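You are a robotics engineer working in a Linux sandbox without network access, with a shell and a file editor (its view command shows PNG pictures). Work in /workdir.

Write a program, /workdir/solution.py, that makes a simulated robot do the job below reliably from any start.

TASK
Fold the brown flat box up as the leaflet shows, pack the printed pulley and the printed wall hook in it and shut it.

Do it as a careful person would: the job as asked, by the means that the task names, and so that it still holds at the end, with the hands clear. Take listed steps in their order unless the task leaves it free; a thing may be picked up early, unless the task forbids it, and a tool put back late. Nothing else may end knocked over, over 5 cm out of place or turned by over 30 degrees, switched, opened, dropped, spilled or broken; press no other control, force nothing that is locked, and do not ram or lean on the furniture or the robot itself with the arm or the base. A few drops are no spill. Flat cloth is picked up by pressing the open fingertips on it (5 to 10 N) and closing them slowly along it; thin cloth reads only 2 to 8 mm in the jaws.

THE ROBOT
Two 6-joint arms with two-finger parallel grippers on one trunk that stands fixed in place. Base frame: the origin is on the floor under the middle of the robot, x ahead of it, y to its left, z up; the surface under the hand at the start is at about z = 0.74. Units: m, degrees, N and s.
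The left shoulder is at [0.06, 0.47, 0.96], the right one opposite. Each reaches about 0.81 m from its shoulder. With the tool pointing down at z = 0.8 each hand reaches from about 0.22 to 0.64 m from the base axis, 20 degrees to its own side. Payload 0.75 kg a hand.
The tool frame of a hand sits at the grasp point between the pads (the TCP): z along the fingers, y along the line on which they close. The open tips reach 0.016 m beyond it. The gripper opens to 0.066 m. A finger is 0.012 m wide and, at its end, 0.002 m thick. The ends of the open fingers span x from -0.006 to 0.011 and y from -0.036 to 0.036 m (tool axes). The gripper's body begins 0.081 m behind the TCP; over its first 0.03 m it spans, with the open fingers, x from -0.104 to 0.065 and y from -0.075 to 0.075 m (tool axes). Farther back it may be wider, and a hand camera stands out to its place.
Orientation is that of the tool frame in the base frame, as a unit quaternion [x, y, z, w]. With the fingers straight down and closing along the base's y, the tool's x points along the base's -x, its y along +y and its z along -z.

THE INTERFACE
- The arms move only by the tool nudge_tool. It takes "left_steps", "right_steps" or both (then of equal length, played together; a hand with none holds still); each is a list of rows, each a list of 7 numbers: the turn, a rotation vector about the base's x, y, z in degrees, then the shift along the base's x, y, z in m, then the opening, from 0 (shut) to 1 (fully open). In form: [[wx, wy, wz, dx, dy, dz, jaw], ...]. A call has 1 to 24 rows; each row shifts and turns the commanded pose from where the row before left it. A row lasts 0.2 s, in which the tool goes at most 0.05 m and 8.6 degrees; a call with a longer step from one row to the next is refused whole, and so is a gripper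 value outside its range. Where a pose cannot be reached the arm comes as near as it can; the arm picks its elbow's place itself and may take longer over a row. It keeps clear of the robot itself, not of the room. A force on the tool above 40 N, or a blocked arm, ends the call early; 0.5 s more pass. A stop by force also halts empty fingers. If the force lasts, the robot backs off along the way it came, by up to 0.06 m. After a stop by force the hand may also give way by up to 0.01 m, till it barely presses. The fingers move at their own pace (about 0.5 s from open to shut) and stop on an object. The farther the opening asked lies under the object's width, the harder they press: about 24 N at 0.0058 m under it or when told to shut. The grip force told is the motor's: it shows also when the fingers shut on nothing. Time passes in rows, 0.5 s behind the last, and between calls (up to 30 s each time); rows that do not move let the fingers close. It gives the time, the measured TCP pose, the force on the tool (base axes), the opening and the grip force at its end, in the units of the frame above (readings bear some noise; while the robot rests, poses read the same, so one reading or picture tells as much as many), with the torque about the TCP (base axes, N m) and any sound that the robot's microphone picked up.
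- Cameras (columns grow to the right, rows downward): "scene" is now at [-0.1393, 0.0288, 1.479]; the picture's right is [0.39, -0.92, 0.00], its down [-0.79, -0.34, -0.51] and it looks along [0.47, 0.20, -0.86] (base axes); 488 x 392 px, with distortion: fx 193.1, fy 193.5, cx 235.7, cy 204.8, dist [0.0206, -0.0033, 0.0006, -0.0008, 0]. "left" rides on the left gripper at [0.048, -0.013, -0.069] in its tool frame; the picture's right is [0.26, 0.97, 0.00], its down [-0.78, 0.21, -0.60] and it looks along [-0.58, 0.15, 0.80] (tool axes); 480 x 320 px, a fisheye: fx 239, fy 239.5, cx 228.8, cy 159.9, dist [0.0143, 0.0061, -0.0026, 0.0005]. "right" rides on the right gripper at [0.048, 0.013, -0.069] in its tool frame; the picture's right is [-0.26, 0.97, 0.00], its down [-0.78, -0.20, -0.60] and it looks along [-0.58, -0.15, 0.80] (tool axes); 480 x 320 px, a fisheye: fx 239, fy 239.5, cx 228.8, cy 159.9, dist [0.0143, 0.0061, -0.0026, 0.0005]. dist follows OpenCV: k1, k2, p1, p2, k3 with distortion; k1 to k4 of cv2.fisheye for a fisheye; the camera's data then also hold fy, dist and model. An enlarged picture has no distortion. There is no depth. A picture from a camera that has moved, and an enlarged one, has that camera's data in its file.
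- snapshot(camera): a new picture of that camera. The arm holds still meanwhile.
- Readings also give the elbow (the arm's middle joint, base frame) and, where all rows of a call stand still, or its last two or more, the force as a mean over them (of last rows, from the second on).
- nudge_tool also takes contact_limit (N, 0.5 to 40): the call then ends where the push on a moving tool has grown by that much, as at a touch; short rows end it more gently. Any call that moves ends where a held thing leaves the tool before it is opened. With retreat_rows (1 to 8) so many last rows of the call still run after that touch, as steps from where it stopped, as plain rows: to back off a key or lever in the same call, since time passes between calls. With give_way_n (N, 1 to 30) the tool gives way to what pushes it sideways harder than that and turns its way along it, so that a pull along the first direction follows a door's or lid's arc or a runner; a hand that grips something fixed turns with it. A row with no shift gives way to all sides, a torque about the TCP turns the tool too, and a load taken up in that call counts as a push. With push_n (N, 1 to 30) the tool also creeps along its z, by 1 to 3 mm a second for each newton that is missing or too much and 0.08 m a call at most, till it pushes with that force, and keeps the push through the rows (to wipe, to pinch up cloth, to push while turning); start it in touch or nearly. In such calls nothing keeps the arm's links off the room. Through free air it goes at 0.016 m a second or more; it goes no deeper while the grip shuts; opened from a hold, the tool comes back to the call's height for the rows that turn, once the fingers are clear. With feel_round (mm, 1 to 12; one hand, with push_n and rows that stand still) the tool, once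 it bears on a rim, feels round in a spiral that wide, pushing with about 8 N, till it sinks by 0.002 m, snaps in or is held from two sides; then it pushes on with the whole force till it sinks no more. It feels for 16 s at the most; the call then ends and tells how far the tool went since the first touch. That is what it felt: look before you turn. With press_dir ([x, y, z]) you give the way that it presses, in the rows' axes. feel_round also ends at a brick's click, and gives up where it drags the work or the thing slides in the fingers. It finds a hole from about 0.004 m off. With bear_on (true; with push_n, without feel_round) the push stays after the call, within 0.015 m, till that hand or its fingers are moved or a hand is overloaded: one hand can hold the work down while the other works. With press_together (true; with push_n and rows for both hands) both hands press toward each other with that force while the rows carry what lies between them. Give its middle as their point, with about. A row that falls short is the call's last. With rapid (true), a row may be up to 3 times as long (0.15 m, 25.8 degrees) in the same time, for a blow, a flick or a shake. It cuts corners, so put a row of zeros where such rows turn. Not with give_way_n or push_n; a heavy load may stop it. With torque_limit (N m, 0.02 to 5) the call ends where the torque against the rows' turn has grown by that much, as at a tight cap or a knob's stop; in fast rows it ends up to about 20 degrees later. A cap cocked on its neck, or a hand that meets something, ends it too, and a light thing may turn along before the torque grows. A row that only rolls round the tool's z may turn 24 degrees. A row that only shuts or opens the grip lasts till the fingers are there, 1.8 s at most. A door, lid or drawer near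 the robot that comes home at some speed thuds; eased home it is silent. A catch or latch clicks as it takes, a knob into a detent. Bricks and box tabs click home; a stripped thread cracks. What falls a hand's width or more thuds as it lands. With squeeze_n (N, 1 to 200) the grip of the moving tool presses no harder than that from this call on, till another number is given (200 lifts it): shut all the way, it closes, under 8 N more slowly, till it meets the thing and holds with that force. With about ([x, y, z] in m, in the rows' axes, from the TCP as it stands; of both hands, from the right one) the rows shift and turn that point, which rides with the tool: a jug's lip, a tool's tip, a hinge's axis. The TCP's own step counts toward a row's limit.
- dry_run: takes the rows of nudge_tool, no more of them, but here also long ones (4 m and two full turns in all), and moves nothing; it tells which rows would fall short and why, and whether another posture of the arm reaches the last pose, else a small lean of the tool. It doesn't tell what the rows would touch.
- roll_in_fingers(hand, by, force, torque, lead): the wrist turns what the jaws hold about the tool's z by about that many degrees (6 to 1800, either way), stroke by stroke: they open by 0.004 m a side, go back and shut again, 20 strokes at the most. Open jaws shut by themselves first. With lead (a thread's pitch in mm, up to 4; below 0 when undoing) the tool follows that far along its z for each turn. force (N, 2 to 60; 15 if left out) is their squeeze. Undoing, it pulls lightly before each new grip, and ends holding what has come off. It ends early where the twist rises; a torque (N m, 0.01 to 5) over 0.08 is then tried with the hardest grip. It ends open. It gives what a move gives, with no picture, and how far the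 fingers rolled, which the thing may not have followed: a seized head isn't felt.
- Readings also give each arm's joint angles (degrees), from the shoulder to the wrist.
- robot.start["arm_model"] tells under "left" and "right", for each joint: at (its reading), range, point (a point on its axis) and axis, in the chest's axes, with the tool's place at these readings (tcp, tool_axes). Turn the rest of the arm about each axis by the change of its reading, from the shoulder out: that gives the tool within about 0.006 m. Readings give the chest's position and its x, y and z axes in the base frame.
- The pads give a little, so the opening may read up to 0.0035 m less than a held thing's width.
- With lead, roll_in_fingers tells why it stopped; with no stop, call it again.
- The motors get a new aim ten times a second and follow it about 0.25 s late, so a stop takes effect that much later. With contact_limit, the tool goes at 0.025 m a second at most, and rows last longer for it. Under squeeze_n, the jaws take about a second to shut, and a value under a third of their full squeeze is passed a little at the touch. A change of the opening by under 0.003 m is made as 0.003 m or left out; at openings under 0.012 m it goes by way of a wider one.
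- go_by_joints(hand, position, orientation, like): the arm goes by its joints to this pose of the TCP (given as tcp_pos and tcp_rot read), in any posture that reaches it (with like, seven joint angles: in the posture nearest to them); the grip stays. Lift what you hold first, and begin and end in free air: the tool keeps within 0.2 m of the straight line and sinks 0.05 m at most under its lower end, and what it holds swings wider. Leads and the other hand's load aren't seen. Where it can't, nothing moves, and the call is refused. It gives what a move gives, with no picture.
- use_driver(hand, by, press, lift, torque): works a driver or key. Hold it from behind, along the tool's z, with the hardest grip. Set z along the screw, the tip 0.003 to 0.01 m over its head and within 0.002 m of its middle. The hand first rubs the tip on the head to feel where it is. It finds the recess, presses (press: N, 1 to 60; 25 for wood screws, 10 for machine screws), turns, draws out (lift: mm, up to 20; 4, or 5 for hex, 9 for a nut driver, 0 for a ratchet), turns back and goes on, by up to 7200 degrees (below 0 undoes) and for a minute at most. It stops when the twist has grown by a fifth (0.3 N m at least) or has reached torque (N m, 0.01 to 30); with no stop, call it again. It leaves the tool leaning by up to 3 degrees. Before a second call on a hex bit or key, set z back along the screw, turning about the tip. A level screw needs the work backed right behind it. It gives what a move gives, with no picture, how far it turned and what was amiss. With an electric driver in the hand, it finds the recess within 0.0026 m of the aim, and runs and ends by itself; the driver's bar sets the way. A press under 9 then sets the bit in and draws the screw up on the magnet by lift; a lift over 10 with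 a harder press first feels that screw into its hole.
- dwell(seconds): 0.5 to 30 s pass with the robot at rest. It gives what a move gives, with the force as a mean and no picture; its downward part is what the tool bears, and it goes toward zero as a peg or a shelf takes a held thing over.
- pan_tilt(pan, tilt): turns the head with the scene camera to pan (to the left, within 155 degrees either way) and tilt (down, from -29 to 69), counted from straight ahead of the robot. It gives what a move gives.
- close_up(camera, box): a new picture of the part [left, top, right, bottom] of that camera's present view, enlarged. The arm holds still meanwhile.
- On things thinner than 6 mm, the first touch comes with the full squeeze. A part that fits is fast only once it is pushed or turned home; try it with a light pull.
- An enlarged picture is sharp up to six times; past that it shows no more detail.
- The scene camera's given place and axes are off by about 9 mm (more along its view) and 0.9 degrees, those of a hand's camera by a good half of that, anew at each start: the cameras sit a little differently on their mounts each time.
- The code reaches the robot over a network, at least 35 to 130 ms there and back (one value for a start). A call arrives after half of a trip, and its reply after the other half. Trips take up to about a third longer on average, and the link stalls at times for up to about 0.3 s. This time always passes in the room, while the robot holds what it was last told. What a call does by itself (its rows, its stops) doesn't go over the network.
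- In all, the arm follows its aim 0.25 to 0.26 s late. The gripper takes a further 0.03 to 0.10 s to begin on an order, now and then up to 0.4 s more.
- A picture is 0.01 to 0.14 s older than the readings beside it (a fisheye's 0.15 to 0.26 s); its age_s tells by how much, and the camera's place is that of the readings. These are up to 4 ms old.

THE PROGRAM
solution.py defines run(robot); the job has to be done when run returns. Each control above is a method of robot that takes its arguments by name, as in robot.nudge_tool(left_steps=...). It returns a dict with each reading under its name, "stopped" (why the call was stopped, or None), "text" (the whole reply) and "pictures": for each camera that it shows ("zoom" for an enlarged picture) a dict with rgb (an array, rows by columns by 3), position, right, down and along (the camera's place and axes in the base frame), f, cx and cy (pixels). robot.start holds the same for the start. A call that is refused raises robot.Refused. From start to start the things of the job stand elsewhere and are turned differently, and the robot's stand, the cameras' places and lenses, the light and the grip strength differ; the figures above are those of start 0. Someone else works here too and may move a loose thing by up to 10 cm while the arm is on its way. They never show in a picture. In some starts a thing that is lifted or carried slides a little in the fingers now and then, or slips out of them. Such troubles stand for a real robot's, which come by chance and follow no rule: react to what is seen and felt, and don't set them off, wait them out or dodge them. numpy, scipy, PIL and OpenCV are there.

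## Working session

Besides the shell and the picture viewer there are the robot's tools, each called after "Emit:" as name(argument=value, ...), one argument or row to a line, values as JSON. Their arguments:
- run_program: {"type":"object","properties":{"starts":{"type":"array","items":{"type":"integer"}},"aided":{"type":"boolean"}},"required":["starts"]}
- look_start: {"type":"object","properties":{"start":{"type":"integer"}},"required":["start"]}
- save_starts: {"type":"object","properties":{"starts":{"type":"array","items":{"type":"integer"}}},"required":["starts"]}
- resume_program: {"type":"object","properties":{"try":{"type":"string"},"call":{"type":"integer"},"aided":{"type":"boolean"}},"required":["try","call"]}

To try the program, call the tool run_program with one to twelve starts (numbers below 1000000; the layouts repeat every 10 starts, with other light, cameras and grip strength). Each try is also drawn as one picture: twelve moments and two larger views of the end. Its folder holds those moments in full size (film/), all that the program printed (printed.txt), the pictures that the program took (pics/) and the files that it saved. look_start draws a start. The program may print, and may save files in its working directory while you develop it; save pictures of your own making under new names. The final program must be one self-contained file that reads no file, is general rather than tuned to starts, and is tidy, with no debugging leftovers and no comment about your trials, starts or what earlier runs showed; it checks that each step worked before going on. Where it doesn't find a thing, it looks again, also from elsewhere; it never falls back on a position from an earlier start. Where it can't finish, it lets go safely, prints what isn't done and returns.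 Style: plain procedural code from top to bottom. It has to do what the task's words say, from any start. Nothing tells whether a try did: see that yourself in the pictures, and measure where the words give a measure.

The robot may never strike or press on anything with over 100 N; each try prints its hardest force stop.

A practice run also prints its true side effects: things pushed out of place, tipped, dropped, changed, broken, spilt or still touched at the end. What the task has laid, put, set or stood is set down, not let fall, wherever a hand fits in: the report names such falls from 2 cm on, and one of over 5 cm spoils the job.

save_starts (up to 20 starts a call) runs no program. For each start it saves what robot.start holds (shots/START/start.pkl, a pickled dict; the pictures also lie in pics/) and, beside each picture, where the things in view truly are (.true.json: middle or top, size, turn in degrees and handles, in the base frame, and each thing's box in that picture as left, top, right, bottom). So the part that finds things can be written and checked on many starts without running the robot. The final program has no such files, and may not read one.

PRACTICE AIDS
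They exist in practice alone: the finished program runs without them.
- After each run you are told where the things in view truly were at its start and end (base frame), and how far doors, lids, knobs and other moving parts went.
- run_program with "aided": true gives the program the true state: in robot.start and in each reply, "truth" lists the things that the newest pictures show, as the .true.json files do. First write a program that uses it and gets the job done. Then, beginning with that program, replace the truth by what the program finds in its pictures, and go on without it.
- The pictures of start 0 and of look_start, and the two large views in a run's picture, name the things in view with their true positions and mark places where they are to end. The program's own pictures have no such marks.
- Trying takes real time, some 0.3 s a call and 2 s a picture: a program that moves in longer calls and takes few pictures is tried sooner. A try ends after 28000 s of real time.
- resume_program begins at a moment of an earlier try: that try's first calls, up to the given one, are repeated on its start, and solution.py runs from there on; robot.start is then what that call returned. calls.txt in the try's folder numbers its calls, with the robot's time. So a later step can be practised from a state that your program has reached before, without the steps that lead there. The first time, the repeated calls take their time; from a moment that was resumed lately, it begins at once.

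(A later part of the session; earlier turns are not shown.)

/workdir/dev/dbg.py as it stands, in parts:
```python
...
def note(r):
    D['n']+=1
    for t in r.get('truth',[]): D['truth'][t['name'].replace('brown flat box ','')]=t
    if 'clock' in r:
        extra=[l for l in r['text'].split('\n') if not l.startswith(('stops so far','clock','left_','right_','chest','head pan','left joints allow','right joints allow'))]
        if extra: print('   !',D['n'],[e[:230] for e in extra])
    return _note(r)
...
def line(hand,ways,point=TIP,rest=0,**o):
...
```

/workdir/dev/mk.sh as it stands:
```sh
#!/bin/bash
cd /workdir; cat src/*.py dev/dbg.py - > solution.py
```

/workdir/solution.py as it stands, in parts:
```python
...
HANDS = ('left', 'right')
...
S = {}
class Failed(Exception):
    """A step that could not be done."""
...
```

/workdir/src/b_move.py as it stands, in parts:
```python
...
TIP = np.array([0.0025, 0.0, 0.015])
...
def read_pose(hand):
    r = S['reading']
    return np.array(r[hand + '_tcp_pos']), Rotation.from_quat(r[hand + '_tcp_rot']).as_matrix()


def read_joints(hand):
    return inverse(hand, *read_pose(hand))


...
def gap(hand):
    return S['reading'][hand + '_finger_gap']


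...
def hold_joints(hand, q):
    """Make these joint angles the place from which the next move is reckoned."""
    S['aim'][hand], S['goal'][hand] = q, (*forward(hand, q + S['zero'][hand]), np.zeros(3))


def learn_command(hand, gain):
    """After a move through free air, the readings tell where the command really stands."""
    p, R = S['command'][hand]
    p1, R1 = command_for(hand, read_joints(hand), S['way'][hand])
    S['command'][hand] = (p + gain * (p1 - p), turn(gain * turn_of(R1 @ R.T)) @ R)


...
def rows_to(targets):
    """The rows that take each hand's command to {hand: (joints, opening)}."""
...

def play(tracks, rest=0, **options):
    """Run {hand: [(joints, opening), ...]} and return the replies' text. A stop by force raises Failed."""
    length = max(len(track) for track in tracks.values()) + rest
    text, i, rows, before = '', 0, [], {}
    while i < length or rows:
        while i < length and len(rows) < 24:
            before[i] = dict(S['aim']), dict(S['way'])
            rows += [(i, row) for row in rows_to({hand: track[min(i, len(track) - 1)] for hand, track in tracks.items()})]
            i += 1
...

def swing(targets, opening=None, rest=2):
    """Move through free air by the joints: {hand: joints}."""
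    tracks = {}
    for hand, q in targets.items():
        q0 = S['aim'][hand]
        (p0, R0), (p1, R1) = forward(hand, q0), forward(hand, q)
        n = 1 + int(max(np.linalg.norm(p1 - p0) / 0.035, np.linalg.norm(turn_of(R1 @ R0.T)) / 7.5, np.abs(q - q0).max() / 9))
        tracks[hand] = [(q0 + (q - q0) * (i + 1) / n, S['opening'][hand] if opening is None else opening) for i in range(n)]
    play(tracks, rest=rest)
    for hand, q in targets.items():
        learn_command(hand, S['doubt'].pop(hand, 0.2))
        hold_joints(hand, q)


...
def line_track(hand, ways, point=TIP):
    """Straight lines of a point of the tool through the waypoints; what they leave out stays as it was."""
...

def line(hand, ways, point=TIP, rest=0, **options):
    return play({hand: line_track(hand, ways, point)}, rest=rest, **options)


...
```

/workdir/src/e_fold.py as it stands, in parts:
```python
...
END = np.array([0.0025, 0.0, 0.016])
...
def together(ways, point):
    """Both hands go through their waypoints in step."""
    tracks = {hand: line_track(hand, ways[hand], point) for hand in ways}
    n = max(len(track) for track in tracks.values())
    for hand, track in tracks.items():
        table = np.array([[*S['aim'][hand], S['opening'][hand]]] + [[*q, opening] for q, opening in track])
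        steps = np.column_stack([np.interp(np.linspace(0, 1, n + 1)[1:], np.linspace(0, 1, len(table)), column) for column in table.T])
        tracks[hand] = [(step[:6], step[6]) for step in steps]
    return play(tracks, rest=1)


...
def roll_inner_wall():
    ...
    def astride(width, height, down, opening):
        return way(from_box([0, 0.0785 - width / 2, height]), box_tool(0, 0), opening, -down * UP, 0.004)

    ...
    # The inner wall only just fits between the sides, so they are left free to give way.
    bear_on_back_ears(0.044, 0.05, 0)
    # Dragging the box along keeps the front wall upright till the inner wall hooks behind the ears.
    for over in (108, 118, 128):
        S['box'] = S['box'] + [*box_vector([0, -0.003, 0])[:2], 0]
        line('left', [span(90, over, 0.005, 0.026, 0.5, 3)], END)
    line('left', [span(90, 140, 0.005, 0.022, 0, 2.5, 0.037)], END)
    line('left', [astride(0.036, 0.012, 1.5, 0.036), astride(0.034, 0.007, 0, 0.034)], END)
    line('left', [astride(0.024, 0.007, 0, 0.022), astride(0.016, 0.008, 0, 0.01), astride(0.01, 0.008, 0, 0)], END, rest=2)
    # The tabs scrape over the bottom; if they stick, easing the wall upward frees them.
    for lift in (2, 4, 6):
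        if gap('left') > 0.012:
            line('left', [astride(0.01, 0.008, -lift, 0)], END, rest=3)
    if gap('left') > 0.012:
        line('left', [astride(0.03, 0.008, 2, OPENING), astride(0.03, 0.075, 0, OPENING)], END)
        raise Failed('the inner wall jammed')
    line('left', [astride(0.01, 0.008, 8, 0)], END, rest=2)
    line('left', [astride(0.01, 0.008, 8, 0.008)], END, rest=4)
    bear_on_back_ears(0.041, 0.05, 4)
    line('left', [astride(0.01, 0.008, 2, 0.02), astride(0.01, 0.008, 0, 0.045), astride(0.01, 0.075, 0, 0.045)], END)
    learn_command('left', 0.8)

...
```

```bash
cd /workdir; grep -h "out of reach" runs/0[5-7]*/log.txt | sed 's/^ *! [0-9]* //' | cut -c1-260 | sort | uniq -c | sort -rn | head -20; grep -h "stopped" runs/0[5-7]*/log.txt | sed 's/^ *! [0-9]* //' | cut -c1-160 | sed 's/[0-9]\+/N/g' | sort | uniq -c | sort -rn | head
```

```text
      9 ['right hand out of reach, approached as far as the arm can: row 6 (row 6: the arm would mee']
      4 ['right hand out of reach, approached as far as the arm can: row 5 (row 5: the arm would mee']
      4 ["left hand out of reach, approached as far as the arm can: row 1 (row 1: the arm can't take"]
      1 right hand out of reach, approached as far as the arm can: row 6 (row 6: the arm would meet the robot's body; short by 0.006 m and 0.0 degrees)
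      1 left hand out of reach, approached as far as the arm can: row 1 (row 1: the arm can't take that pose from this posture; short by 0.0 m and 4.0 degrees)
      1 ["right hand out of reach, approached as far as the arm can: row 7 (row 7: the arm would meet the robot's body; short by 0.011 m and 0.0 degrees)"]
      1 ["right hand out of reach, approached as far as the arm can: row 6 (row 6: the arm would meet the robot's body; short by 0.019 m and 0.0 degrees)"]
      1 ["right hand out of reach, approached as far as the arm can: row 6 (row 6: the arm would meet the robot's body; short by 0.009 m and 0.0 degrees)"]
      1 ["right hand out of reach, approached as far as the arm can: row 6 (row 6: the arm would meet the robot's body; short by 0.006 m and 0.0 degrees)"]
      1 ["right hand out of reach, approached as far as the arm can: row 5 (row 5: the arm would meet the robot's body; short by 0.018 m and 0.0 degrees)"]
      1 ["right hand out of reach, approached as far as the arm can: row 5 (row 5: the arm would meet the robot's body; short by 0.017 m and 0.0 degrees)"]
      1 ["right hand out of reach, approached as far as the arm can: row 5 (row 5: the arm would meet the robot's body; short by 0.005 m and 0.0 degrees)"]
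      1 ["right hand out of reach, approached as far as the arm can: row 1 (row 1: the arm would meet the robot's body; short by 0.01 m and 0.0 degrees)"]
      1 ["right hand out of reach, approached as far as the arm can: row 1 (row 1: the arm would meet the robot's body; short by 0.007 m and 0.0 degrees)"]
      4 ['stopped in row N (right hand): the force on the tool passed its limit at N N (the readin']
      4 ['stopped in row N (left hand): the held thing left the tool; the commanded pose is now the ']
      3 ['stopped in row N (right hand): the force on the tool passed its limit at N N (the reading']
      3 ['stopped in row N (left hand): the held thing left the tool; the commanded pose is now the measured one']
      3 Trying to shut the lid: a move was stopped: stopped in row N (right hand): the force on the tool passed its limit at N N (the readings are from after the stop
      2 stopped in row N (left hand): the held thing left the tool; the commanded pose is now the measured one
      2 ['stopped in row N (left hand): the arm was blocked; the commanded pose is now the measured ']
      2 Trying to lock the front wall: a move was stopped: stopped in row N (left hand): the arm was blocked; the commanded pose is now the measured one.
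      1 stopped in row N (right hand): the force on the tool passed its limit at N N (the readings are from after the stop); the commanded pose is now the measured on
      1 a move was stopped: stopped in row N (right hand): the force on the tool passed its limit at N N (the readings are from after the stop); the commanded pose is 
```

```bash
cd /workdir; python3 - <<'E'
import re
s=open('src/b_move.py').read()
old=s[s.index('def play('):s.index('def swing(')]
new='''def play(tracks, rest=0):
    """Run {hand: [(joints, opening), ...]}. A stop by force, or a place that an arm cannot get to, raises Failed."""
    length = max(len(track) for track in tracks.values()) + rest
    i, rows, before, breaks = 0, [], {}, 0
    while i < length or rows:
        while i < length and len(rows) < 24:
            before[i] = dict(S['aim']), dict(S['way'])
            rows += [(i, row) for row in rows_to({hand: track[min(i, len(track) - 1)] for hand, track in tracks.items()})]
            i += 1
        reply = note(S['robot'].nudge_tool(**{hand + '_steps': [row[hand] for _, row in rows[:24]] for hand in tracks}))
        trouble = reply['stopped'] or ''.join(re.findall(r'\\w+ hand out of reach.*', reply['text']))
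        if not trouble:
            rows = rows[24:]
            continue
        # A stop sets the commands to where the hands stand, less most of their sag.
        for hand in HANDS if reply['stopped'] else tracks:
            S['command'][hand], S['way'][hand], S['doubt'][hand] = read_pose(hand), np.zeros(6), 0.6
            learn_command(hand, 0.75)
        harmless, breaks = re.search(r'row (\\d+).*(left the tool|from this posture)', trouble), breaks + 1
        if not harmless or breaks > 6:
            for hand in HANDS if reply['stopped'] else tracks:
                hold_joints(hand, read_joints(hand))
            raise Failed('a move ended early: ' + trouble)
        i, rows = rows[min(int(harmless.group(1)), len(rows)) - 1][0], []
        S['aim'], S['way'] = before[i]
        if reply['stopped']:
            tracks = {hand: tracks.get(hand, [(S['aim'][hand], S['opening'][hand])]) for hand in HANDS}


'''
s=s.replace(old,new)
s=s.replace('''def line(hand, ways, point=TIP, rest=0, **options):
    return play({hand: line_track(hand, ways, point)}, rest=rest, **options)''','''def line(hand, ways, point=TIP, rest=0):
    play({hand: line_track(hand, ways, point)}, rest)''')
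open('src/b_move.py','w').write(s)
s=open('src/e_fold.py').read()
s=s.replace("    return play(tracks, rest=1)","    play(tracks, rest=1)")
s=s.replace('''    line('left', [astride(0.024, 0.007, 0, 0.022), astride(0.016, 0.008, 0, 0.01), astride(0.01, 0.008, 0, 0)], END, rest=2)
    # The tabs scrape over the bottom; if they stick, easing the wall upward frees them.
    for lift in (2, 4, 6):
        if gap('left') > 0.012:
            line('left', [astride(0.01, 0.008, -lift, 0)], END, rest=3)
''','''    if S['reading']['left_grasp_force'] < 8:
        line('left', [astride(0.024, 0.007, 0, 0.022), astride(0.016, 0.008, 0, 0.01), astride(0.01, 0.008, 0, 0)], END, rest=2)
        # The tabs scrape over the bottom; if they stick, easing the wall upward frees them.
        for lift in (2, 4, 6):
            if gap('left') > 0.012:
                line('left', [astride(0.01, 0.008, -lift, 0)], END, rest=3)
''')
open('src/e_fold.py','w').write(s)
E
grep -n "options" src/b_move.py src/e_fold.py; grep -n "rest,\*\*o" dev/dbg.py; grep -h "roll_inner_wall:2[0-9] l" runs/06*/log.txt runs/05*/log.txt | grep -E "g3[0-9]/" | cut -c1-150 | head -40; dev/mk.sh </dev/null; python3 -c "import ast;ast.parse(open('solution.py').read())"
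```

```text
61:    t=_line(hand,ways,point,rest,**o); w=where() or [('run',0)]
341 roll_inner_wall:27 l [1 62 4] e [1 1 -3] F [3 -3 4] g36/12 box [-6 7 5] 1/2 F=85 T=66 I=72 B=-2
342 roll_inner_wall:29 l [-1 75 4] e [-1 1 -4] F [13 -13 -7] g31/29 box [-8 18 4] 1/2 T=44 I=99
380 roll_inner_wall:24 l [1 60 38] e [1 -0 -1] F [-10 10 3] g39/1 box [-6 5 1] 1/0 fF=89 bN=92 F=87 T=48
382 roll_inner_wall:27 l [-0 62 4] e [-0 1 -3] F [0 1 5] g32/4 box [-6 5 3] 1/1 sN=88 sF=88 F=87 T=59 I=88 B=-2
421 roll_inner_wall:24 l [1 61 37] e [1 1 -2] F [-12 9 4] g39/2 box [-8 5 1] 0/0 F=87 T=42
423 roll_inner_wall:27 l [1 62 4] e [1 0 -3] F [4 -2 5] g33/3 box [-8 5 4] 1/2 bN=87 bF=85 F=86 T=49 I=95 B=-2
446 roll_inner_wall:24 l [1 61 37] e [1 1 -1] F [-12 9 4] g39/1 box [-7 5 1] 1/0 fF=90 F=86
448 roll_inner_wall:27 l [1 62 6] e [1 0 -1] F [5 -3 4] g34/2 box [-7 5 3] 1/1 F=86 T=51 I=92 B=-1
266 roll_inner_wall:27 l [2 61 9] e [2 -0 2] F [3 -3 8] g35/4 box [-2 -3 1] 0/0 T=98 I=48
298 roll_inner_wall:27 l [2 60 8] e [2 -1 1] F [-5 3 6] g34/2 box [5 -3 1] 0/0 sN=90 sF=90 fF=90 T=96 I=51
507 roll_inner_wall:27 l [1 61 7] e [1 -1 0] F [1 -1 7] g32/3 box [2 -4 1] -0/0 F=88 T=96 I=54
353 roll_inner_wall:27 l [1 61 10] e [1 -1 3] F [2 -2 8] g34/2 box [-0 2 1] 0/0 T=98 I=50
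352 roll_inner_wall:27 l [3 61 10] e [3 -1 3] F [1 -1 7] g33/1 box [6 -2 1] -1/0 sF=90 T=97 I=50
335 roll_inner_wall:23 l [-2 61 6] e [-2 -1 -1] F [-6 3 5] g34/0 box [3 6 1] 1/0 F=90 T=68 I=79
383 roll_inner_wall:23 l [-0 64 7] e [-0 2 0] F [-5 5 8] g37/12 box [2 6 1] 0/0 F=79 T=22 I=105
384 roll_inner_wall:24 l [-3 65 7] e [-3 -9 -1] F [15 -20 -3] g36/21 box [1 8 1] 1/0 bF=91 T=17 I=110
385 roll_inner_wall:28 l [-2 66 9] e [-2 -8 1] F [10 -14 -4] g36/22 box [1 9 2] 1/1
386 roll_inner_wall:28 l [-1 66 11] e [-1 -8 3] F [-2 -5 -4] g36/21 box [2 9 3] 1/1 bN=90
387 roll_inner_wall:28 l [-1 66 14] e [-1 -8 6] F [-0 -5 -4] g36/22 box [2 10 5] 0/2 T=16 B=2
388 roll_inner_wall:29 l [-1 67 6] e [-1 -6 -2] F [-5 -2 13] g35/23 box [2 10 1] 1/0 bN=87 bF=88 T=10 I=118 B=0
393 roll_inner_wall:23 l [1 59 6] e [1 -2 -1] F [2 -3 0] g33/1 box [-3 -7 1] -1/0 bN=94 bF=96 F=88 T=96 I=54
292 roll_inner_wall:23 l [1 60 8] e [1 -1 1] F [0 -1 6] g34/1 box [2 -0 1] 0/0 bN=95 bF=95 F=90 T=65 I=82
324 roll_inner_wall:23 l [0 63 8] e [0 1 1] F [1 1 6] g36/8 box [3 1 1] -0/0 F=83 T=28 I=105
325 roll_inner_wall:24 l [-2 67 8] e [-2 -7 -0] F [10 -14 -3] g35/18 box [2 5 1] 1/0 bN=90 bF=88 T=23 I=111
326 roll_inner_wall:28 l [-2 67 8] e [-2 -7 0] F [2 -7 -5] g35/20 box [2 5 2] 1/0
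327 roll_inner_wall:28 l [-1 67 10] e [-1 -6 2] F [-3 -3 -6] g35/20 box [2 6 3] 1/1
328 roll_inner_wall:28 l [-1 67 12] e [-1 -7 4] F [-3 -1 -6] g35/20 box [3 6 3] -0/1
329 roll_inner_wall:29 l [-3 69 5] e [-3 -4 -3] F [1 -7 11] g32/19 box [2 7 1] 1/0 bN=87 bF=85 F=85 T=18 I=119
384 roll_inner_wall:23 l [4 65 11] e [4 4 4] F [1 3 8] g35/4 box [4 4 1] -0/0 F=86 T=32 I=106
385 roll_inner_wall:24 l [-1 70 7] e [-1 -3 -1] F [14 -15 -10] g30/18 box [0 7 2] 2/0 bF=66 F=88 T=17 I=127
386 roll_inner_wall:28 l [-0 70 8] e [-0 -3 0] F [-2 -0 -10] g30/18 box [0 7 2] 2/1
387 roll_inner_wall:28 l [1 71 10] e [1 -3 2] F [-3 -1 -12] g30/19 box [1 8 3] 2/1 bN=73
388 roll_inner_wall:28 l [2 71 11] e [2 -3 3] F [-3 -1 -14] g30/19 box [2 8 4] 1/2
324 roll_inner_wall:24 l [2 60 41] e [2 -0 2] F [-12 10 4] g39/1 box [3 1 2] -0/0 sN=92.0 sF=91.3 fN=90 bN=93 bF=92 F=90.0 T=36.4 I=66.9
326 roll_inner_wall:27 l [1 62 8] e [1 0 1] F [-0 -1 4] g35/5 box [4 0 2] 1/1 sN=86.2 sF=86.2 bN=87 bF=88 F=87.4 T=45.2 I=95.7
293 roll_inner_wall:27 l [2 62 8] e [2 0 1] F [-7 8 7] g36/3 box [3 2 1] 0/0 sN=90.0 sF=90.0 F=90.4 T=96.9 I=48.6
```

Emit:
run_program(
  starts=[0,1,3,4,5,6,7,9],
  aided=true,
)

```text
start 0: the program ran to its end; ended at 836 s after 445 calls; force stops 0; side effects: print box right dust is still touched; picture: runs/074_start0/film.png
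truly, at the start (base frame, m): brown flat box middle [0.435, 0.032, 0.741], turned 151.0 degrees; printed pulley middle [0.636, 0.155, 0.749], turned 121.0 degrees; brown flat box inside top [0.434, 0.03, 0.743], turned 151.0 degrees; printed wall hook middle [0.626, -0.047, 0.749], turned -62.0 degrees; planet gear middle [0.385, 0.695, 0.752], turned 101.0 degrees; planet gear middle [0.41, 0.772, 0.752], turned 112.0 degrees; brown flat box lid middle [0.339, -0.139, 0.741], turned to -0.0 degrees (shut 90.0, open 0.0); brown flat box back wall middle [0.386, -0.056, 0.741], turned to -0.0 degrees (shut 90.0, open 0.0); brown flat box right lid wing middle [0.254, -0.095, 0.741], turned to 0.0 degrees (shut 90.0, open 0.0); brown flat box left lid wing middle [0.42, -0.189, 0.741], turned to 0.0 degrees (shut 90.0, open 0.0); brown flat box lid flap middle [0.294, -0.218, 0.741], turned to 0.0 degrees (shut 90.0, open 0.0); brown flat box right back ear middle [0.294, -0.004, 0.741], turned to 0.0 degrees (shut 90.0, open 0.0); brown flat box left back ear middle [0.478, -0.107, 0.741], turned to 0.0 degrees (shut 90.0, open 0.0); sun gear middle [0.385, 0.535, 0.769], turned -83.0 degrees; brown flat box right side middle [0.343, 0.084, 0.741], turned to -0.0 degrees (shut 90.0, open 0.0); brown flat box left side middle [0.527, -0.02, 0.741], turned to -0.0 degrees (shut 90.0, open 0.0)
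truly, at the end (base frame, m): brown flat box middle [0.408, -0.012, 0.746], turned -170.0 degrees; printed pulley middle [0.636, 0.155, 0.749], turned 121.0 degrees; brown flat box inside top [0.409, -0.014, 0.748], turned -170.0 degrees; printed wall hook middle [0.628, -0.048, 0.749], turned -64.0 degrees; brown flat box right lid wing middle [0.349, -0.188, 0.839], turned to 29.6 degrees (shut 90.0, open 0.0); brown flat box lid middle [0.441, -0.176, 0.825], turned to 0.2 degrees (shut 90.0, open 0.0); brown flat box lid flap middle [0.456, -0.242, 0.885], turned to 0.3 degrees (shut 90.0, open 0.0); brown flat box right back ear middle [0.369, -0.095, 0.773], turned to 86.8 degrees (shut 90.0, open 0.0); brown flat box back wall middle [0.425, -0.105, 0.762], turned to 41.0 degrees (shut 90.0, open 0.0); brown flat box left lid wing middle [0.515, -0.153, 0.836], turned to 92.0 degrees (shut 90.0, open 0.0); brown flat box right side middle [0.33, -0.025, 0.775], turned to 90.5 degrees (shut 90.0, open 0.0); brown flat box left back ear middle [0.476, -0.076, 0.767], turned to 88.0 degrees (shut 90.0, open 0.0); brown flat box wall top middle [0.398, 0.061, 0.794], turned to 87.8 degrees (shut 90.0, open 0.0); brown flat box front wall middle [0.397, 0.064, 0.77], turned to 89.4 degrees (shut 90.0, open 0.0); brown flat box inner wall middle [0.398, 0.057, 0.771], turned to 91.4 degrees (shut 90.0, open 0.0); brown flat box left side middle [0.49, 0.002, 0.766], turned to 89.2 degrees (shut 90.0, open 0.0)
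truly, parts that move: brown flat box lid turns from 90 (shut) to 0 (open) degrees: -0 at the start, -4.2 to 12.3 on the way, 0.2 at the end; brown flat box back wall turns from 90 (shut) to 0 (open) degrees: -0 at the start, -1.2 to 90.5 on the way, 41 at the end; brown flat box right lid wing turns from 90 (shut) to 0 (open) degrees: 0 at the start, 0 to 35.1 on the way, 29.6 at the end; brown flat box left lid wing turns from 90 (shut) to 0 (open) degrees: 0 at the start, -0.1 to 156.2 on the way, 92 at the end; brown flat box lid flap turns from 90 (shut) to 0 (open) degrees: 0 at the start, 0 to 0.4 on the way, 0.3 at the end; brown flat box right back ear turns from 90 (shut) to 0 (open) degrees: 0 at the start, -4.1 to 145 on the way, 86.8 at the end; brown flat box left back ear turns from 90 (shut) to 0 (open) degrees: 0 at the start, -2.2 to 148.8 on the way, 88 at the end; brown flat box right side turns from 90 (shut) to 0 (open) degrees: -0 at the start, -0 to 136.5 on the way, 90.5 at the end

start 1: the program ran to its end; ended at 967 s after 504 calls; force stops 1, the hardest at 40 N; side effects: none; picture: runs/074_start1/film.png
truly, at the start (base frame, m): brown flat box middle [0.481, 0.074, 0.741], turned 165.0 degrees; printed pulley middle [0.655, 0.1, 0.749], turned 90.0 degrees; brown flat box inside top [0.481, 0.073, 0.743], turned 165.0 degrees; printed wall hook middle [0.61, -0.205, 0.749], turned -101.0 degrees; planet gear middle [0.385, 0.695, 0.752], turned 101.0 degrees; planet gear middle [0.41, 0.772, 0.752], turned 112.0 degrees; brown flat box right lid wing middle [0.336, -0.092, 0.741], turned to 0.0 degrees (shut 90.0, open 0.0); brown flat box lid middle [0.429, -0.115, 0.741], turned to 0.0 degrees (shut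 90.0, open 0.0); brown flat box right back ear middle [0.353, 0.006, 0.741], turned to 0.0 degrees (shut 90.0, open 0.0); sun gear middle [0.385, 0.535, 0.769], turned -83.0 degrees; brown flat box lid flap middle [0.405, -0.203, 0.741], turned to 0.0 degrees (shut 90.0, open 0.0); brown flat box back wall middle [0.454, -0.023, 0.741], turned to -0.0 degrees (shut 90.0, open 0.0); ring gear middle [0.56, 0.715, 0.748], turned -90.0 degrees; brown flat box left lid wing middle [0.52, -0.143, 0.741], turned to 0.0 degrees (shut 90.0, open 0.0); brown flat box right side middle [0.379, 0.102, 0.741], turned to -0.0 degrees (shut 90.0, open 0.0); brown flat box left back ear middle [0.556, -0.05, 0.741], turned to 0.0 degrees (shut 90.0, open 0.0)
truly, at the end (base frame, m): brown flat box middle [0.387, -0.01, 0.741], turned -167.0 degrees; printed pulley middle [0.655, 0.1, 0.749], turned 90.0 degrees; brown flat box inside top [0.387, -0.011, 0.743], turned -167.0 degrees; printed wall hook middle [0.61, -0.205, 0.749], turned -101.0 degrees; brown flat box lid flap middle [0.442, -0.249, 0.867], turned to 0.4 degrees (shut 90.0, open 0.0); brown flat box right lid wing middle [0.334, -0.202, 0.814], turned to 0.4 degrees (shut 90.0, open 0.0); brown flat box lid middle [0.426, -0.178, 0.813], turned to -0.1 degrees (shut 90.0, open 0.0); brown flat box wall top middle [0.37, 0.062, 0.79], turned to 87.6 degrees (shut 90.0, open 0.0); brown flat box front wall middle [0.369, 0.065, 0.766], turned to 89.4 degrees (shut 90.0, open 0.0); brown flat box inner wall middle [0.371, 0.058, 0.766], turned to 91.5 degrees (shut 90.0, open 0.0); brown flat box left lid wing middle [0.498, -0.153, 0.829], turned to 93.8 degrees (shut 90.0, open 0.0); brown flat box right front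 ear middle [0.319, 0.05, 0.766], turned to 89.6 degrees (shut 90.0, open 0.0); folded teal t-shirt middle [0.392, -0.515, 0.771], turned -89.0 degrees; folded teal t-shirt middle [0.395, -0.51, 0.75], turned -91.0 degrees; pin cap middle [0.375, 0.345, 0.746], turned 90.0 degrees; brown flat box left side middle [0.466, 0.009, 0.766], turned to 89.2 degrees (shut 90.0, open 0.0)
truly, parts that move: brown flat box right lid wing turns from 90 (shut) to 0 (open) degrees: 0 at the start, 0 to 0.8 on the way, 0.4 at the end; brown flat box lid turns from 90 (shut) to 0 (open) degrees: 0 at the start, -0.4 to 11.5 on the way, -0.1 at the end; brown flat box right back ear turns from 90 (shut) to 0 (open) degrees: 0 at the start, -5.2 to 147.3 on the way, 86.9 at the end; brown flat box lid flap turns from 90 (shut) to 0 (open) degrees: 0 at the start, 0 to 0.6 on the way, 0.4 at the end; brown flat box back wall turns from 90 (shut) to 0 (open) degrees: -0 at the start, -1.1 to 90.5 on the way, 36.5 at the end; brown flat box left lid wing turns from 90 (shut) to 0 (open) degrees: 0 at the start, -0.6 to 156.9 on the way, 93.8 at the end; brown flat box right side turns from 90 (shut) to 0 (open) degrees: -0 at the start, -0 to 137.1 on the way, 89.2 at the end; brown flat box left back ear turns from 90 (shut) to 0 (open) degrees: 0 at the start, -0.9 to 148.5 on the way, 87.6 at the end

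start 3: the program ran to its end; ended at 955 s after 513 calls; force stops 1, the hardest at 40 N; side effects: print box right dust is still touched; picture: runs/074_start3/film.png
truly, at the start (base frame, m): brown flat box middle [0.462, -0.088, 0.741], turned 173.0 degrees; printed pulley middle [0.556, 0.155, 0.749], turned 78.0 degrees; brown flat box inside top [0.462, -0.089, 0.743], turned 173.0 degrees; printed wall hook middle [0.621, -0.204, 0.749], turned -94.0 degrees; brown flat box lid middle [0.437, -0.282, 0.741], turned to 0.0 degrees (shut 90.0, open 0.0); brown flat box right lid wing middle [0.342, -0.273, 0.741], turned to 0.0 degrees (shut 90.0, open 0.0); brown flat box right front ear middle [0.37, 0.027, 0.741], turned to -0.0 degrees (shut 90.0, open 0.0); brown flat box back wall middle [0.449, -0.188, 0.741], turned to -0.0 degrees (shut 90.0, open 0.0); brown flat box lid flap middle [0.426, -0.373, 0.741], turned to 0.0 degrees (shut 90.0, open 0.0); brown flat box right back ear middle [0.345, -0.174, 0.741], turned to 0.0 degrees (shut 90.0, open 0.0); brown flat box left lid wing middle [0.532, -0.297, 0.741], turned to 0.0 degrees (shut 90.0, open 0.0); brown flat box inner wall middle [0.482, 0.066, 0.741], turned to 0.0 degrees (shut 90.0, open 0.0); brown flat box wall top middle [0.478, 0.039, 0.741], turned to 0.0 degrees (shut 90.0, open 0.0); brown flat box left back ear middle [0.554, -0.2, 0.741], turned to 0.0 degrees (shut 90.0, open 0.0); brown flat box front wall middle [0.475, 0.012, 0.741], turned to -0.0 degrees (shut 90.0, open 0.0); brown flat box right side middle [0.357, -0.074, 0.741], turned to -0.0 degrees (shut 90.0, open 0.0)
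truly, at the end (base frame, m): brown flat box middle [0.401, -0.022, 0.747], turned -171.0 degrees; printed pulley middle [0.556, 0.155, 0.749], turned 78.0 degrees; brown flat box inside top [0.401, -0.024, 0.749], turned -171.0 degrees; printed wall hook middle [0.621, -0.204, 0.749], turned -94.0 degrees; brown flat box right lid wing middle [0.34, -0.197, 0.84], turned to 27.3 degrees (shut 90.0, open 0.0); brown flat box lid middle [0.432, -0.186, 0.826], turned to 3.5 degrees (shut 90.0, open 0.0); brown flat box lid flap middle [0.447, -0.251, 0.887], turned to 0.4 degrees (shut 90.0, open 0.0); brown flat box right back ear middle [0.36, -0.105, 0.775], turned to 84.9 degrees (shut 90.0, open 0.0); brown flat box back wall middle [0.417, -0.116, 0.762], turned to 39.1 degrees (shut 90.0, open 0.0); brown flat box left lid wing middle [0.506, -0.164, 0.836], turned to 94.1 degrees (shut 90.0, open 0.0); brown flat box right side middle [0.322, -0.035, 0.777], turned to 89.1 degrees (shut 90.0, open 0.0); brown flat box left back ear middle [0.468, -0.087, 0.768], turned to 86.9 degrees (shut 90.0, open 0.0); brown flat box wall top middle [0.393, 0.051, 0.795], turned to 86.9 degrees (shut 90.0, open 0.0); brown flat box front wall middle [0.391, 0.054, 0.771], turned to 89.4 degrees (shut 90.0, open 0.0); brown flat box inner wall middle [0.392, 0.047, 0.772], turned to 92.2 degrees (shut 90.0, open 0.0); pin cap middle [0.375, 0.345, 0.746], turned 90.0 degrees
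truly, parts that move: brown flat box lid turns from 90 (shut) to 0 (open) degrees: 0 at the start, -1.2 to 14.4 on the way, 3.5 at the end; brown flat box right lid wing turns from 90 (shut) to 0 (open) degrees: 0 at the start, 0 to 33.8 on the way, 27.3 at the end; brown flat box right front ear turns from 90 (shut) to 0 (open) degrees: -0 at the start, -4.1 to 125.4 on the way, 89.6 at the end; brown flat box back wall turns from 90 (shut) to 0 (open) degrees: -0 at the start, -1.2 to 89.7 on the way, 39.1 at the end; brown flat box lid flap turns from 90 (shut) to 0 (open) degrees: 0 at the start, 0 to 0.5 on the way, 0.4 at the end; brown flat box right back ear turns from 90 (shut) to 0 (open) degrees: 0 at the start, -4.1 to 138.9 on the way, 84.9 at the end; brown flat box left lid wing turns from 90 (shut) to 0 (open) degrees: 0 at the start, -0.4 to 157.3 on the way, 94.1 at the end; brown flat box inner wall turns from 90 (shut) to 0 (open) degrees: 0 at the start, -0.1 to 108.2 on the way, 92.2 at the end

start 4: the program ran to its end; ended at 834 s after 482 calls; force stops 1, the hardest at 40 N; side effects: none; picture: runs/074_start4/film.png
truly, at the start (base frame, m): brown flat box middle [0.482, 0.033, 0.741], turned 169.0 degrees; printed pulley middle [0.671, 0.122, 0.749], turned 100.0 degrees; brown flat box inside top [0.482, 0.031, 0.743], turned 169.0 degrees; printed wall hook middle [0.617, -0.157, 0.749], turned -114.0 degrees; brown flat box right lid wing middle [0.351, -0.145, 0.741], turned to 0.0 degrees (shut 90.0, open 0.0); planet gear middle [0.385, 0.695, 0.752], turned 101.0 degrees; brown flat box right back ear middle [0.359, -0.046, 0.741], turned to 0.0 degrees (shut 90.0, open 0.0); planet gear middle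 [0.41, 0.772, 0.752], turned 112.0 degrees; brown flat box lid middle [0.445, -0.16, 0.741], turned to 0.0 degrees (shut 90.0, open 0.0); brown flat box back wall middle [0.463, -0.066, 0.741], turned to -0.0 degrees (shut 90.0, open 0.0); brown flat box lid flap middle [0.428, -0.249, 0.741], turned to 0.0 degrees (shut 90.0, open 0.0); sun gear middle [0.385, 0.535, 0.769], turned -83.0 degrees; brown flat box right side middle [0.378, 0.053, 0.741], turned to -0.0 degrees (shut 90.0, open 0.0); brown flat box left lid wing middle [0.538, -0.181, 0.741], turned to 0.0 degrees (shut 90.0, open 0.0); ring gear middle [0.56, 0.715, 0.748], turned -90.0 degrees; brown flat box left back ear middle [0.567, -0.085, 0.741], turned to 0.0 degrees (shut 90.0, open 0.0)
truly, at the end (base frame, m): brown flat box middle [0.388, 0.032, 0.741], turned 158.0 degrees; printed pulley middle [0.671, 0.122, 0.749], turned 100.0 degrees; brown flat box inside top [0.388, 0.03, 0.743], turned 158.0 degrees; printed wall hook middle [0.617, -0.157, 0.749], turned -114.0 degrees; brown flat box left lid wing middle [0.405, -0.141, 0.833], turned to 79.3 degrees (shut 90.0, open 0.0); brown flat box lid middle [0.326, -0.122, 0.819], turned to 19.0 degrees (shut 90.0, open 0.0); brown flat box lid flap middle [0.304, -0.178, 0.887], turned to -1.1 degrees (shut 90.0, open 0.0); brown flat box left back ear middle [0.411, -0.058, 0.765], turned to 86.7 degrees (shut 90.0, open 0.0); brown flat box back wall middle [0.352, -0.059, 0.754], turned to 29.8 degrees (shut 90.0, open 0.0); brown flat box left side middle [0.464, 0.001, 0.766], turned to 90.0 degrees (shut 90.0, open 0.0); brown flat box right lid wing middle [0.237, -0.088, 0.822], turned to 0.6 degrees (shut 90.0, open 0.0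); brown flat box right back ear middle [0.309, -0.018, 0.766], turned to 83.7 degrees (shut 90.0, open 0.0); brown flat box wall top middle [0.416, 0.1, 0.79], turned to 88.3 degrees (shut 90.0, open 0.0); brown flat box front wall middle [0.417, 0.103, 0.766], turned to 89.4 degrees (shut 90.0, open 0.0); brown flat box inner wall middle [0.414, 0.096, 0.766], turned to 90.8 degrees (shut 90.0, open 0.0); brown flat box right side middle [0.313, 0.062, 0.766], turned to 89.4 degrees (shut 90.0, open 0.0)
truly, parts that move: brown flat box right lid wing turns from 90 (shut) to 0 (open) degrees: 0 at the start, 0 to 0.8 on the way, 0.6 at the end; brown flat box right back ear turns from 90 (shut) to 0 (open) degrees: 0 at the start, -3.1 to 140.6 on the way, 83.7 at the end; brown flat box lid turns from 90 (shut) to 0 (open) degrees: 0 at the start, -0.3 to 43 on the way, 19 at the end; brown flat box back wall turns from 90 (shut) to 0 (open) degrees: -0 at the start, -1.1 to 35.3 on the way, 29.8 at the end; brown flat box lid flap turns from 90 (shut) to 0 (open) degrees: 0 at the start, -12 to 0.7 on the way, -1.1 at the end; brown flat box right side turns from 90 (shut) to 0 (open) degrees: -0 at the start, -0 to 136 on the way, 89.4 at the end; brown flat box left lid wing turns from 90 (shut) to 0 (open) degrees: 0 at the start, -0.6 to 134 on the way, 79.3 at the end; brown flat box left back ear turns from 90 (shut) to 0 (open) degrees: 0 at the start, -1.5 to 146.6 on the way, 86.7 at the end

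start 5: the program ran to its end; ended at 1085 s after 625 calls; force stops 0; side effects: none; picture: runs/074_start5/film.png
truly, at the start (base frame, m): brown flat box middle [0.454, -0.07, 0.741], turned 161.0 degrees; printed pulley middle [0.663, 0.123, 0.749], turned 110.0 degrees; brown flat box inside top [0.453, -0.071, 0.743], turned 161.0 degrees; printed wall hook middle [0.657, -0.12, 0.749], turned -115.0 degrees; planet gear middle [0.41, 0.772, 0.752], turned 112.0 degrees; planet gear middle [0.385, 0.695, 0.752], turned 101.0 degrees; ring gear middle [0.56, 0.715, 0.748], turned -90.0 degrees; sun gear middle [0.385, 0.535, 0.769], turned -83.0 degrees; gear set base middle [0.535, 0.54, 0.763], turned -90.0 degrees; pin cap middle [0.375, 0.455, 0.746], turned 90.0 degrees; folded teal t-shirt middle [0.392, -0.515, 0.771], turned -89.0 degrees; folded teal t-shirt middle [0.395, -0.511, 0.75], turned -91.0 degrees; pin cap middle [0.375, 0.4, 0.746], turned 90.0 degrees; gear crank middle [0.445, 0.372, 0.754], turned -90.0 degrees
truly, at the end (base frame, m): brown flat box middle [0.397, -0.024, 0.741], turned -167.0 degrees; printed pulley middle [0.663, 0.123, 0.749], turned 110.0 degrees; brown flat box inside top [0.397, -0.026, 0.743], turned -167.0 degrees; printed wall hook middle [0.657, -0.12, 0.749], turned -115.0 degrees; brown flat box lid flap middle [0.452, -0.259, 0.872], turned to 0.4 degrees (shut 90.0, open 0.0); brown flat box right lid wing middle [0.343, -0.214, 0.818], turned to 0.2 degrees (shut 90.0, open 0.0); brown flat box lid middle [0.436, -0.19, 0.816], turned to 0.0 degrees (shut 90.0, open 0.0); brown flat box wall top middle [0.38, 0.048, 0.79], turned to 89.8 degrees (shut 90.0, open 0.0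); brown flat box front wall middle [0.379, 0.051, 0.766], turned to 89.4 degrees (shut 90.0, open 0.0); brown flat box left lid wing middle [0.508, -0.164, 0.832], turned to 91.0 degrees (shut 90.0, open 0.0); brown flat box inner wall middle [0.381, 0.044, 0.766], turned to 89.4 degrees (shut 90.0, open 0.0); folded teal t-shirt middle [0.392, -0.515, 0.771], turned -89.0 degrees; pin cap middle [0.375, 0.345, 0.746], turned 90.0 degrees; brown flat box right front ear middle [0.329, 0.036, 0.766], turned to 89.6 degrees (shut 90.0, open 0.0); folded teal t-shirt middle [0.395, -0.511, 0.75], turned -91.0 degrees; gear crank middle [0.445, 0.372, 0.754], turned -90.0 degrees
truly, parts that move: brown flat box lid flap turns from 90 (shut) to 0 (open) degrees: 0 at the start, 0 to 0.7 on the way, 0.4 at the end; brown flat box left lid wing turns from 90 (shut) to 0 (open) degrees: 0 at the start, -0.5 to 153.8 on the way, 91 at the end; brown flat box lid turns from 90 (shut) to 0 (open) degrees: 0 at the start, -0.8 to 11.5 on the way, 0 at the end; brown flat box right lid wing turns from 90 (shut) to 0 (open) degrees: 0 at the start, 0 to 0.9 on the way, 0.2 at the end; brown flat box right front ear turns from 90 (shut) to 0 (open) degrees: -0 at the start, -6.3 to 119.9 on the way, 89.6 at the end; brown flat box right side turns from 90 (shut) to 0 (open) degrees: 0 at the start, 0 to 137.6 on the way, 90 at the end; brown flat box wall top turns from 90 (shut) to 0 (open) degrees: -0 at the start, -0.1 to 98 on the way, 89.8 at the end; brown flat box inner wall turns from 90 (shut) to 0 (open) degrees: 0 at the start, 0 to 107.4 on the way, 89.4 at the end

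start 6: the program ran to its end; ended at 902 s after 466 calls; force stops 0; side effects: none; picture: runs/074_start6/film.png
truly, at the start (base frame, m): brown flat box middle [0.434, 0.014, 0.741], turned 170.0 degrees; printed pulley middle [0.653, 0.134, 0.749], turned 99.0 degrees; brown flat box inside top [0.434, 0.012, 0.743], turned 170.0 degrees; printed wall hook middle [0.566, -0.216, 0.749], turned -100.0 degrees; brown flat box lid middle [0.4, -0.18, 0.741], turned to 0.0 degrees (shut 90.0, open 0.0); brown flat box lid flap middle [0.384, -0.269, 0.741], turned to 0.0 degrees (shut 90.0, open 0.0); brown flat box right lid wing middle [0.306, -0.166, 0.741], turned to 0.0 degrees (shut 90.0, open 0.0); planet gear middle [0.385, 0.695, 0.752], turned 101.0 degrees; brown flat box left lid wing middle [0.494, -0.199, 0.741], turned to 0.0 degrees (shut 90.0, open 0.0); brown flat box back wall middle [0.417, -0.086, 0.741], turned to -0.0 degrees (shut 90.0, open 0.0); planet gear middle [0.41, 0.772, 0.752], turned 112.0 degrees; brown flat box right back ear middle [0.313, -0.067, 0.741], turned to 0.0 degrees (shut 90.0, open 0.0); brown flat box left back ear middle [0.521, -0.103, 0.741], turned to 0.0 degrees (shut 90.0, open 0.0); sun gear middle [0.385, 0.535, 0.769], turned -83.0 degrees; brown flat box right side middle [0.33, 0.032, 0.741], turned to -0.0 degrees (shut 90.0, open 0.0); ring gear middle [0.56, 0.715, 0.748], turned -90.0 degrees
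truly, at the end (base frame, m): brown flat box middle [0.399, -0.018, 0.741], turned -167.0 degrees; printed pulley middle [0.653, 0.134, 0.749], turned 99.0 degrees; brown flat box inside top [0.399, -0.02, 0.743], turned -167.0 degrees; printed wall hook middle [0.568, -0.217, 0.749], turned -103.0 degrees; brown flat box lid flap middle [0.45, -0.245, 0.883], turned to 0.3 degrees (shut 90.0, open 0.0); brown flat box right lid wing middle [0.343, -0.202, 0.824], turned to 0.5 degrees (shut 90.0, open 0.0); brown flat box lid middle [0.436, -0.179, 0.822], turned to -0.0 degrees (shut 90.0, open 0.0); brown flat box wall top middle [0.383, 0.054, 0.79], turned to 88.9 degrees (shut 90.0, open 0.0); brown flat box front wall middle [0.382, 0.057, 0.766], turned to 89.4 degrees (shut 90.0, open 0.0); brown flat box inner wall middle [0.383, 0.05, 0.766], turned to 90.2 degrees (shut 90.0, open 0.0); brown flat box left lid wing middle [0.507, -0.153, 0.837], turned to 93.6 degrees (shut 90.0, open 0.0); folded teal t-shirt middle [0.392, -0.515, 0.771], turned -89.0 degrees; brown flat box right front ear middle [0.331, 0.042, 0.766], turned to 89.6 degrees (shut 90.0, open 0.0); pin cap middle [0.375, 0.345, 0.746], turned 90.0 degrees; folded teal t-shirt middle [0.395, -0.511, 0.75], turned -91.0 degrees; gear crank middle [0.445, 0.372, 0.754], turned -90.0 degrees
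truly, parts that move: brown flat box lid turns from 90 (shut) to 0 (open) degrees: 0 at the start, -0.4 to 12.2 on the way, -0 at the end; brown flat box lid flap turns from 90 (shut) to 0 (open) degrees: 0 at the start, 0 to 0.5 on the way, 0.3 at the end; brown flat box right lid wing turns from 90 (shut) to 0 (open) degrees: 0 at the start, 0 to 0.8 on the way, 0.5 at the end; brown flat box left lid wing turns from 90 (shut) to 0 (open) degrees: 0 at the start, -0.4 to 156.6 on the way, 93.6 at the end; brown flat box back wall turns from 90 (shut) to 0 (open) degrees: -0 at the start, -1.1 to 90.5 on the way, 42.3 at the end; brown flat box right back ear turns from 90 (shut) to 0 (open) degrees: 0 at the start, -5 to 147 on the way, 86.8 at the end; brown flat box left back ear turns from 90 (shut) to 0 (open) degrees: 0 at the start, -1.3 to 148.8 on the way, 87.9 at the end; brown flat box right side turns from 90 (shut) to 0 (open) degrees: -0 at the start, -0 to 137 on the way, 89.5 at the end

start 7: the program ran to its end; ended at 802 s after 473 calls; force stops 1, the hardest at 40 N; side effects: none; picture: runs/074_start7/film.png
truly, at the start (base frame, m): brown flat box middle [0.483, 0.05, 0.742], turned 164.0 degrees; printed pulley middle [0.656, 0.1, 0.749], turned 90.0 degrees; brown flat box inside top [0.483, 0.048, 0.743], turned 164.0 degrees; printed wall hook middle [0.639, -0.081, 0.749], turned -109.0 degrees; brown flat box lid middle [0.429, -0.139, 0.741], turned to 0.0 degrees (shut 90.0, open 0.0); brown flat box lid flap middle [0.404, -0.226, 0.741], turned to 0.0 degrees (shut 90.0, open 0.0); brown flat box right lid wing middle [0.337, -0.115, 0.741], turned to 0.0 degrees (shut 90.0, open 0.0); brown flat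 box left lid wing middle [0.52, -0.168, 0.741], turned to 0.0 degrees (shut 90.0, open 0.0); brown flat box back wall middle [0.456, -0.047, 0.741], turned to -0.0 degrees (shut 90.0, open 0.0); brown flat box right back ear middle [0.354, -0.017, 0.742], turned to 0.0 degrees (shut 90.0, open 0.0); brown flat box right side middle [0.382, 0.079, 0.742], turned to 0.0 degrees (shut 90.0, open 0.0); brown flat box right front ear middle [0.41, 0.178, 0.741], turned to 0.0 degrees (shut 90.0, open 0.0); brown flat box left back ear middle [0.557, -0.075, 0.742], turned to 0.0 degrees (shut 90.0, open 0.0); brown flat box front wall middle [0.511, 0.147, 0.741], turned to 0.0 degrees (shut 90.0, open 0.0); brown flat box wall top middle [0.519, 0.173, 0.741], turned to 0.0 degrees (shut 90.0, open 0.0); pin cap middle [0.375, 0.345, 0.746], turned 90.0 degrees
truly, at the end (base frame, m): brown flat box middle [0.422, 0.068, 0.741], turned 180.0 degrees; printed pulley middle [0.66, 0.097, 0.749], turned 91.0 degrees; brown flat box inside top [0.422, 0.066, 0.743], turned 180.0 degrees; printed wall hook middle [0.639, -0.081, 0.749], turned -109.0 degrees; brown flat box inner wall middle [0.423, 0.152, 0.797], turned to 74.3 degrees (shut 90.0, open 0.0); brown flat box wall top middle [0.423, 0.173, 0.784], turned to 27.7 degrees (shut 90.0, open 0.0); brown flat box right front ear middle [0.365, 0.147, 0.77], turned to 80.4 degrees (shut 90.0, open 0.0); brown flat box front wall middle [0.423, 0.159, 0.761], turned to 54.2 degrees (shut 90.0, open 0.0); brown flat box left front ear middle [0.482, 0.147, 0.772], turned to 77.8 degrees (shut 90.0, open 0.0); brown flat box right side middle [0.336, 0.069, 0.765], turned to 79.9 degrees (shut 90.0, open 0.0); brown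 flat box lid flap middle [0.42, -0.219, 0.743], turned to 0.5 degrees (shut 90.0, open 0.0); folded teal t-shirt middle [0.392, -0.515, 0.771], turned -89.0 degrees; pin cap middle [0.375, 0.345, 0.746], turned 90.0 degrees; folded teal t-shirt middle [0.395, -0.511, 0.75], turned -91.0 degrees; brown flat box left side middle [0.509, 0.067, 0.765], turned to 76.1 degrees (shut 90.0, open 0.0); brown flat box right back ear middle [0.362, -0.007, 0.77], turned to 84.2 degrees (shut 90.0, open 0.0)
truly, parts that move: brown flat box lid turns from 90 (shut) to 0 (open) degrees: 0 at the start, -1.9 to 4.2 on the way, -0.4 at the end; brown flat box lid flap turns from 90 (shut) to 0 (open) degrees: 0 at the start, 0 to 0.8 on the way, 0.5 at the end; brown flat box right lid wing turns from 90 (shut) to 0 (open) degrees: 0 at the start, 0 to 0.6 on the way, 0.6 at the end; brown flat box left lid wing turns from 90 (shut) to 0 (open) degrees: 0 at the start, 0 to 0.5 on the way, 0.5 at the end; brown flat box back wall turns from 90 (shut) to 0 (open) degrees: -0 at the start, -1.8 to 16.1 on the way, 0.7 at the end; brown flat box right back ear turns from 90 (shut) to 0 (open) degrees: 0 at the start, -2.4 to 146.7 on the way, 84.2 at the end; brown flat box right side turns from 90 (shut) to 0 (open) degrees: 0 at the start, 0 to 135.6 on the way, 79.9 at the end; brown flat box right front ear turns from 90 (shut) to 0 (open) degrees: 0 at the start, -2.4 to 123.4 on the way, 80.4 at the end

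start 9: the program ran to its end; ended at 997 s after 556 calls; force stops 0; side effects: print box right dust is still touched; picture: runs/074_start9/film.png
truly, at the start (base frame, m): brown flat box middle [0.421, -0.054, 0.741], turned -165.0 degrees; printed pulley middle [0.597, 0.15, 0.749], turned 81.0 degrees; brown flat box inside top [0.422, -0.055, 0.743], turned -165.0 degrees; printed wall hook middle [0.649, -0.184, 0.749], turned -116.0 degrees; brown flat box inner wall middle [0.382, 0.096, 0.741], turned to 0.0 degrees (shut 90.0, open 0.0); brown flat box wall top middle [0.389, 0.07, 0.741], turned to -0.0 degrees (shut 90.0, open 0.0); brown flat box front wall middle [0.396, 0.044, 0.741], turned to -0.0 degrees (shut 90.0, open 0.0); brown flat box right front ear middle [0.293, 0.019, 0.741], turned to -0.0 degrees (shut 90.0, open 0.0); brown flat box left front ear middle [0.498, 0.072, 0.741], turned to -0.0 degrees (shut 90.0, open 0.0); brown flat box right side middle [0.319, -0.08, 0.741], turned to -0.0 degrees (shut 90.0, open 0.0); folded teal t-shirt middle [0.392, -0.515, 0.771], turned -89.0 degrees; brown flat box left side middle [0.524, -0.027, 0.741], turned to -0.0 degrees (shut 90.0, open 0.0); pin cap middle [0.375, 0.345, 0.746], turned 90.0 degrees; folded teal t-shirt middle [0.395, -0.511, 0.75], turned -91.0 degrees; gear crank middle [0.445, 0.372, 0.754], turned -90.0 degrees; brown flat box back wall middle [0.447, -0.151, 0.741], turned to -0.0 degrees (shut 90.0, open 0.0)
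truly, at the end (base frame, m): brown flat box middle [0.39, -0.018, 0.742], turned -167.0 degrees; printed pulley middle [0.597, 0.15, 0.749], turned 81.0 degrees; brown flat box inside top [0.39, -0.019, 0.743], turned -167.0 degrees; printed wall hook middle [0.649, -0.184, 0.749], turned -116.0 degrees; brown flat box right lid wing middle [0.331, -0.187, 0.838], turned to 10.9 degrees (shut 90.0, open 0.0); brown flat box lid flap middle [0.437, -0.222, 0.904], turned to -1.1 degrees (shut 90.0, open 0.0); brown flat box lid middle [0.424, -0.167, 0.833], turned to 3.4 degrees (shut 90.0, open 0.0); brown flat box right back ear middle [0.353, -0.103, 0.766], turned to 86.1 degrees (shut 90.0, open 0.0); brown flat box back wall middle [0.41, -0.108, 0.76], turned to 48.2 degrees (shut 90.0, open 0.0); brown flat box left lid wing middle [0.495, -0.138, 0.847], turned to 92.3 degrees (shut 90.0, open 0.0); brown flat box right side middle [0.31, -0.036, 0.766], turned to 89.2 degrees (shut 90.0, open 0.0); brown flat box left back ear middle [0.459, -0.078, 0.765], turned to 87.7 degrees (shut 90.0, open 0.0); brown flat box wall top middle [0.373, 0.054, 0.79], turned to 87.4 degrees (shut 90.0, open 0.0); brown flat box front wall middle [0.372, 0.057, 0.766], turned to 89.4 degrees (shut 90.0, open 0.0); brown flat box inner wall middle [0.374, 0.05, 0.766], turned to 91.8 degrees (shut 90.0, open 0.0); brown flat box right front ear middle [0.322, 0.042, 0.766], turned to 89.6 degrees (shut 90.0, open 0.0)
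truly, parts that move: brown flat box inner wall turns from 90 (shut) to 0 (open) degrees: 0 at the start, -0.2 to 109 on the way, 91.8 at the end; brown flat box wall top turns from 90 (shut) to 0 (open) degrees: -0 at the start, -0.1 to 97.9 on the way, 87.4 at the end; brown flat box front wall turns from 90 (shut) to 0 (open) degrees: -0 at the start, -0.2 to 95.4 on the way, 89.4 at the end; brown flat box right front ear turns from 90 (shut) to 0 (open) degrees: -0 at the start, -1.4 to 124.1 on the way, 89.6 at the end; brown flat box left front ear turns from 90 (shut) to 0 (open) degrees: -0 at the start, -0.7 to 129.3 on the way, 89.6 at the end; brown flat box right side turns from 90 (shut) to 0 (open) degrees: -0 at the start, -0 to 134.9 on the way, 89.2 at the end; brown flat box left side turns from 90 (shut) to 0 (open) degrees: -0 at the start, -0 to 134.5 on the way, 89.9 at the end; brown flat box back wall turns from 90 (shut) to 0 (open) degrees: -0 at the start, -1.1 to 90.1 on the way, 48.2 at the end
```

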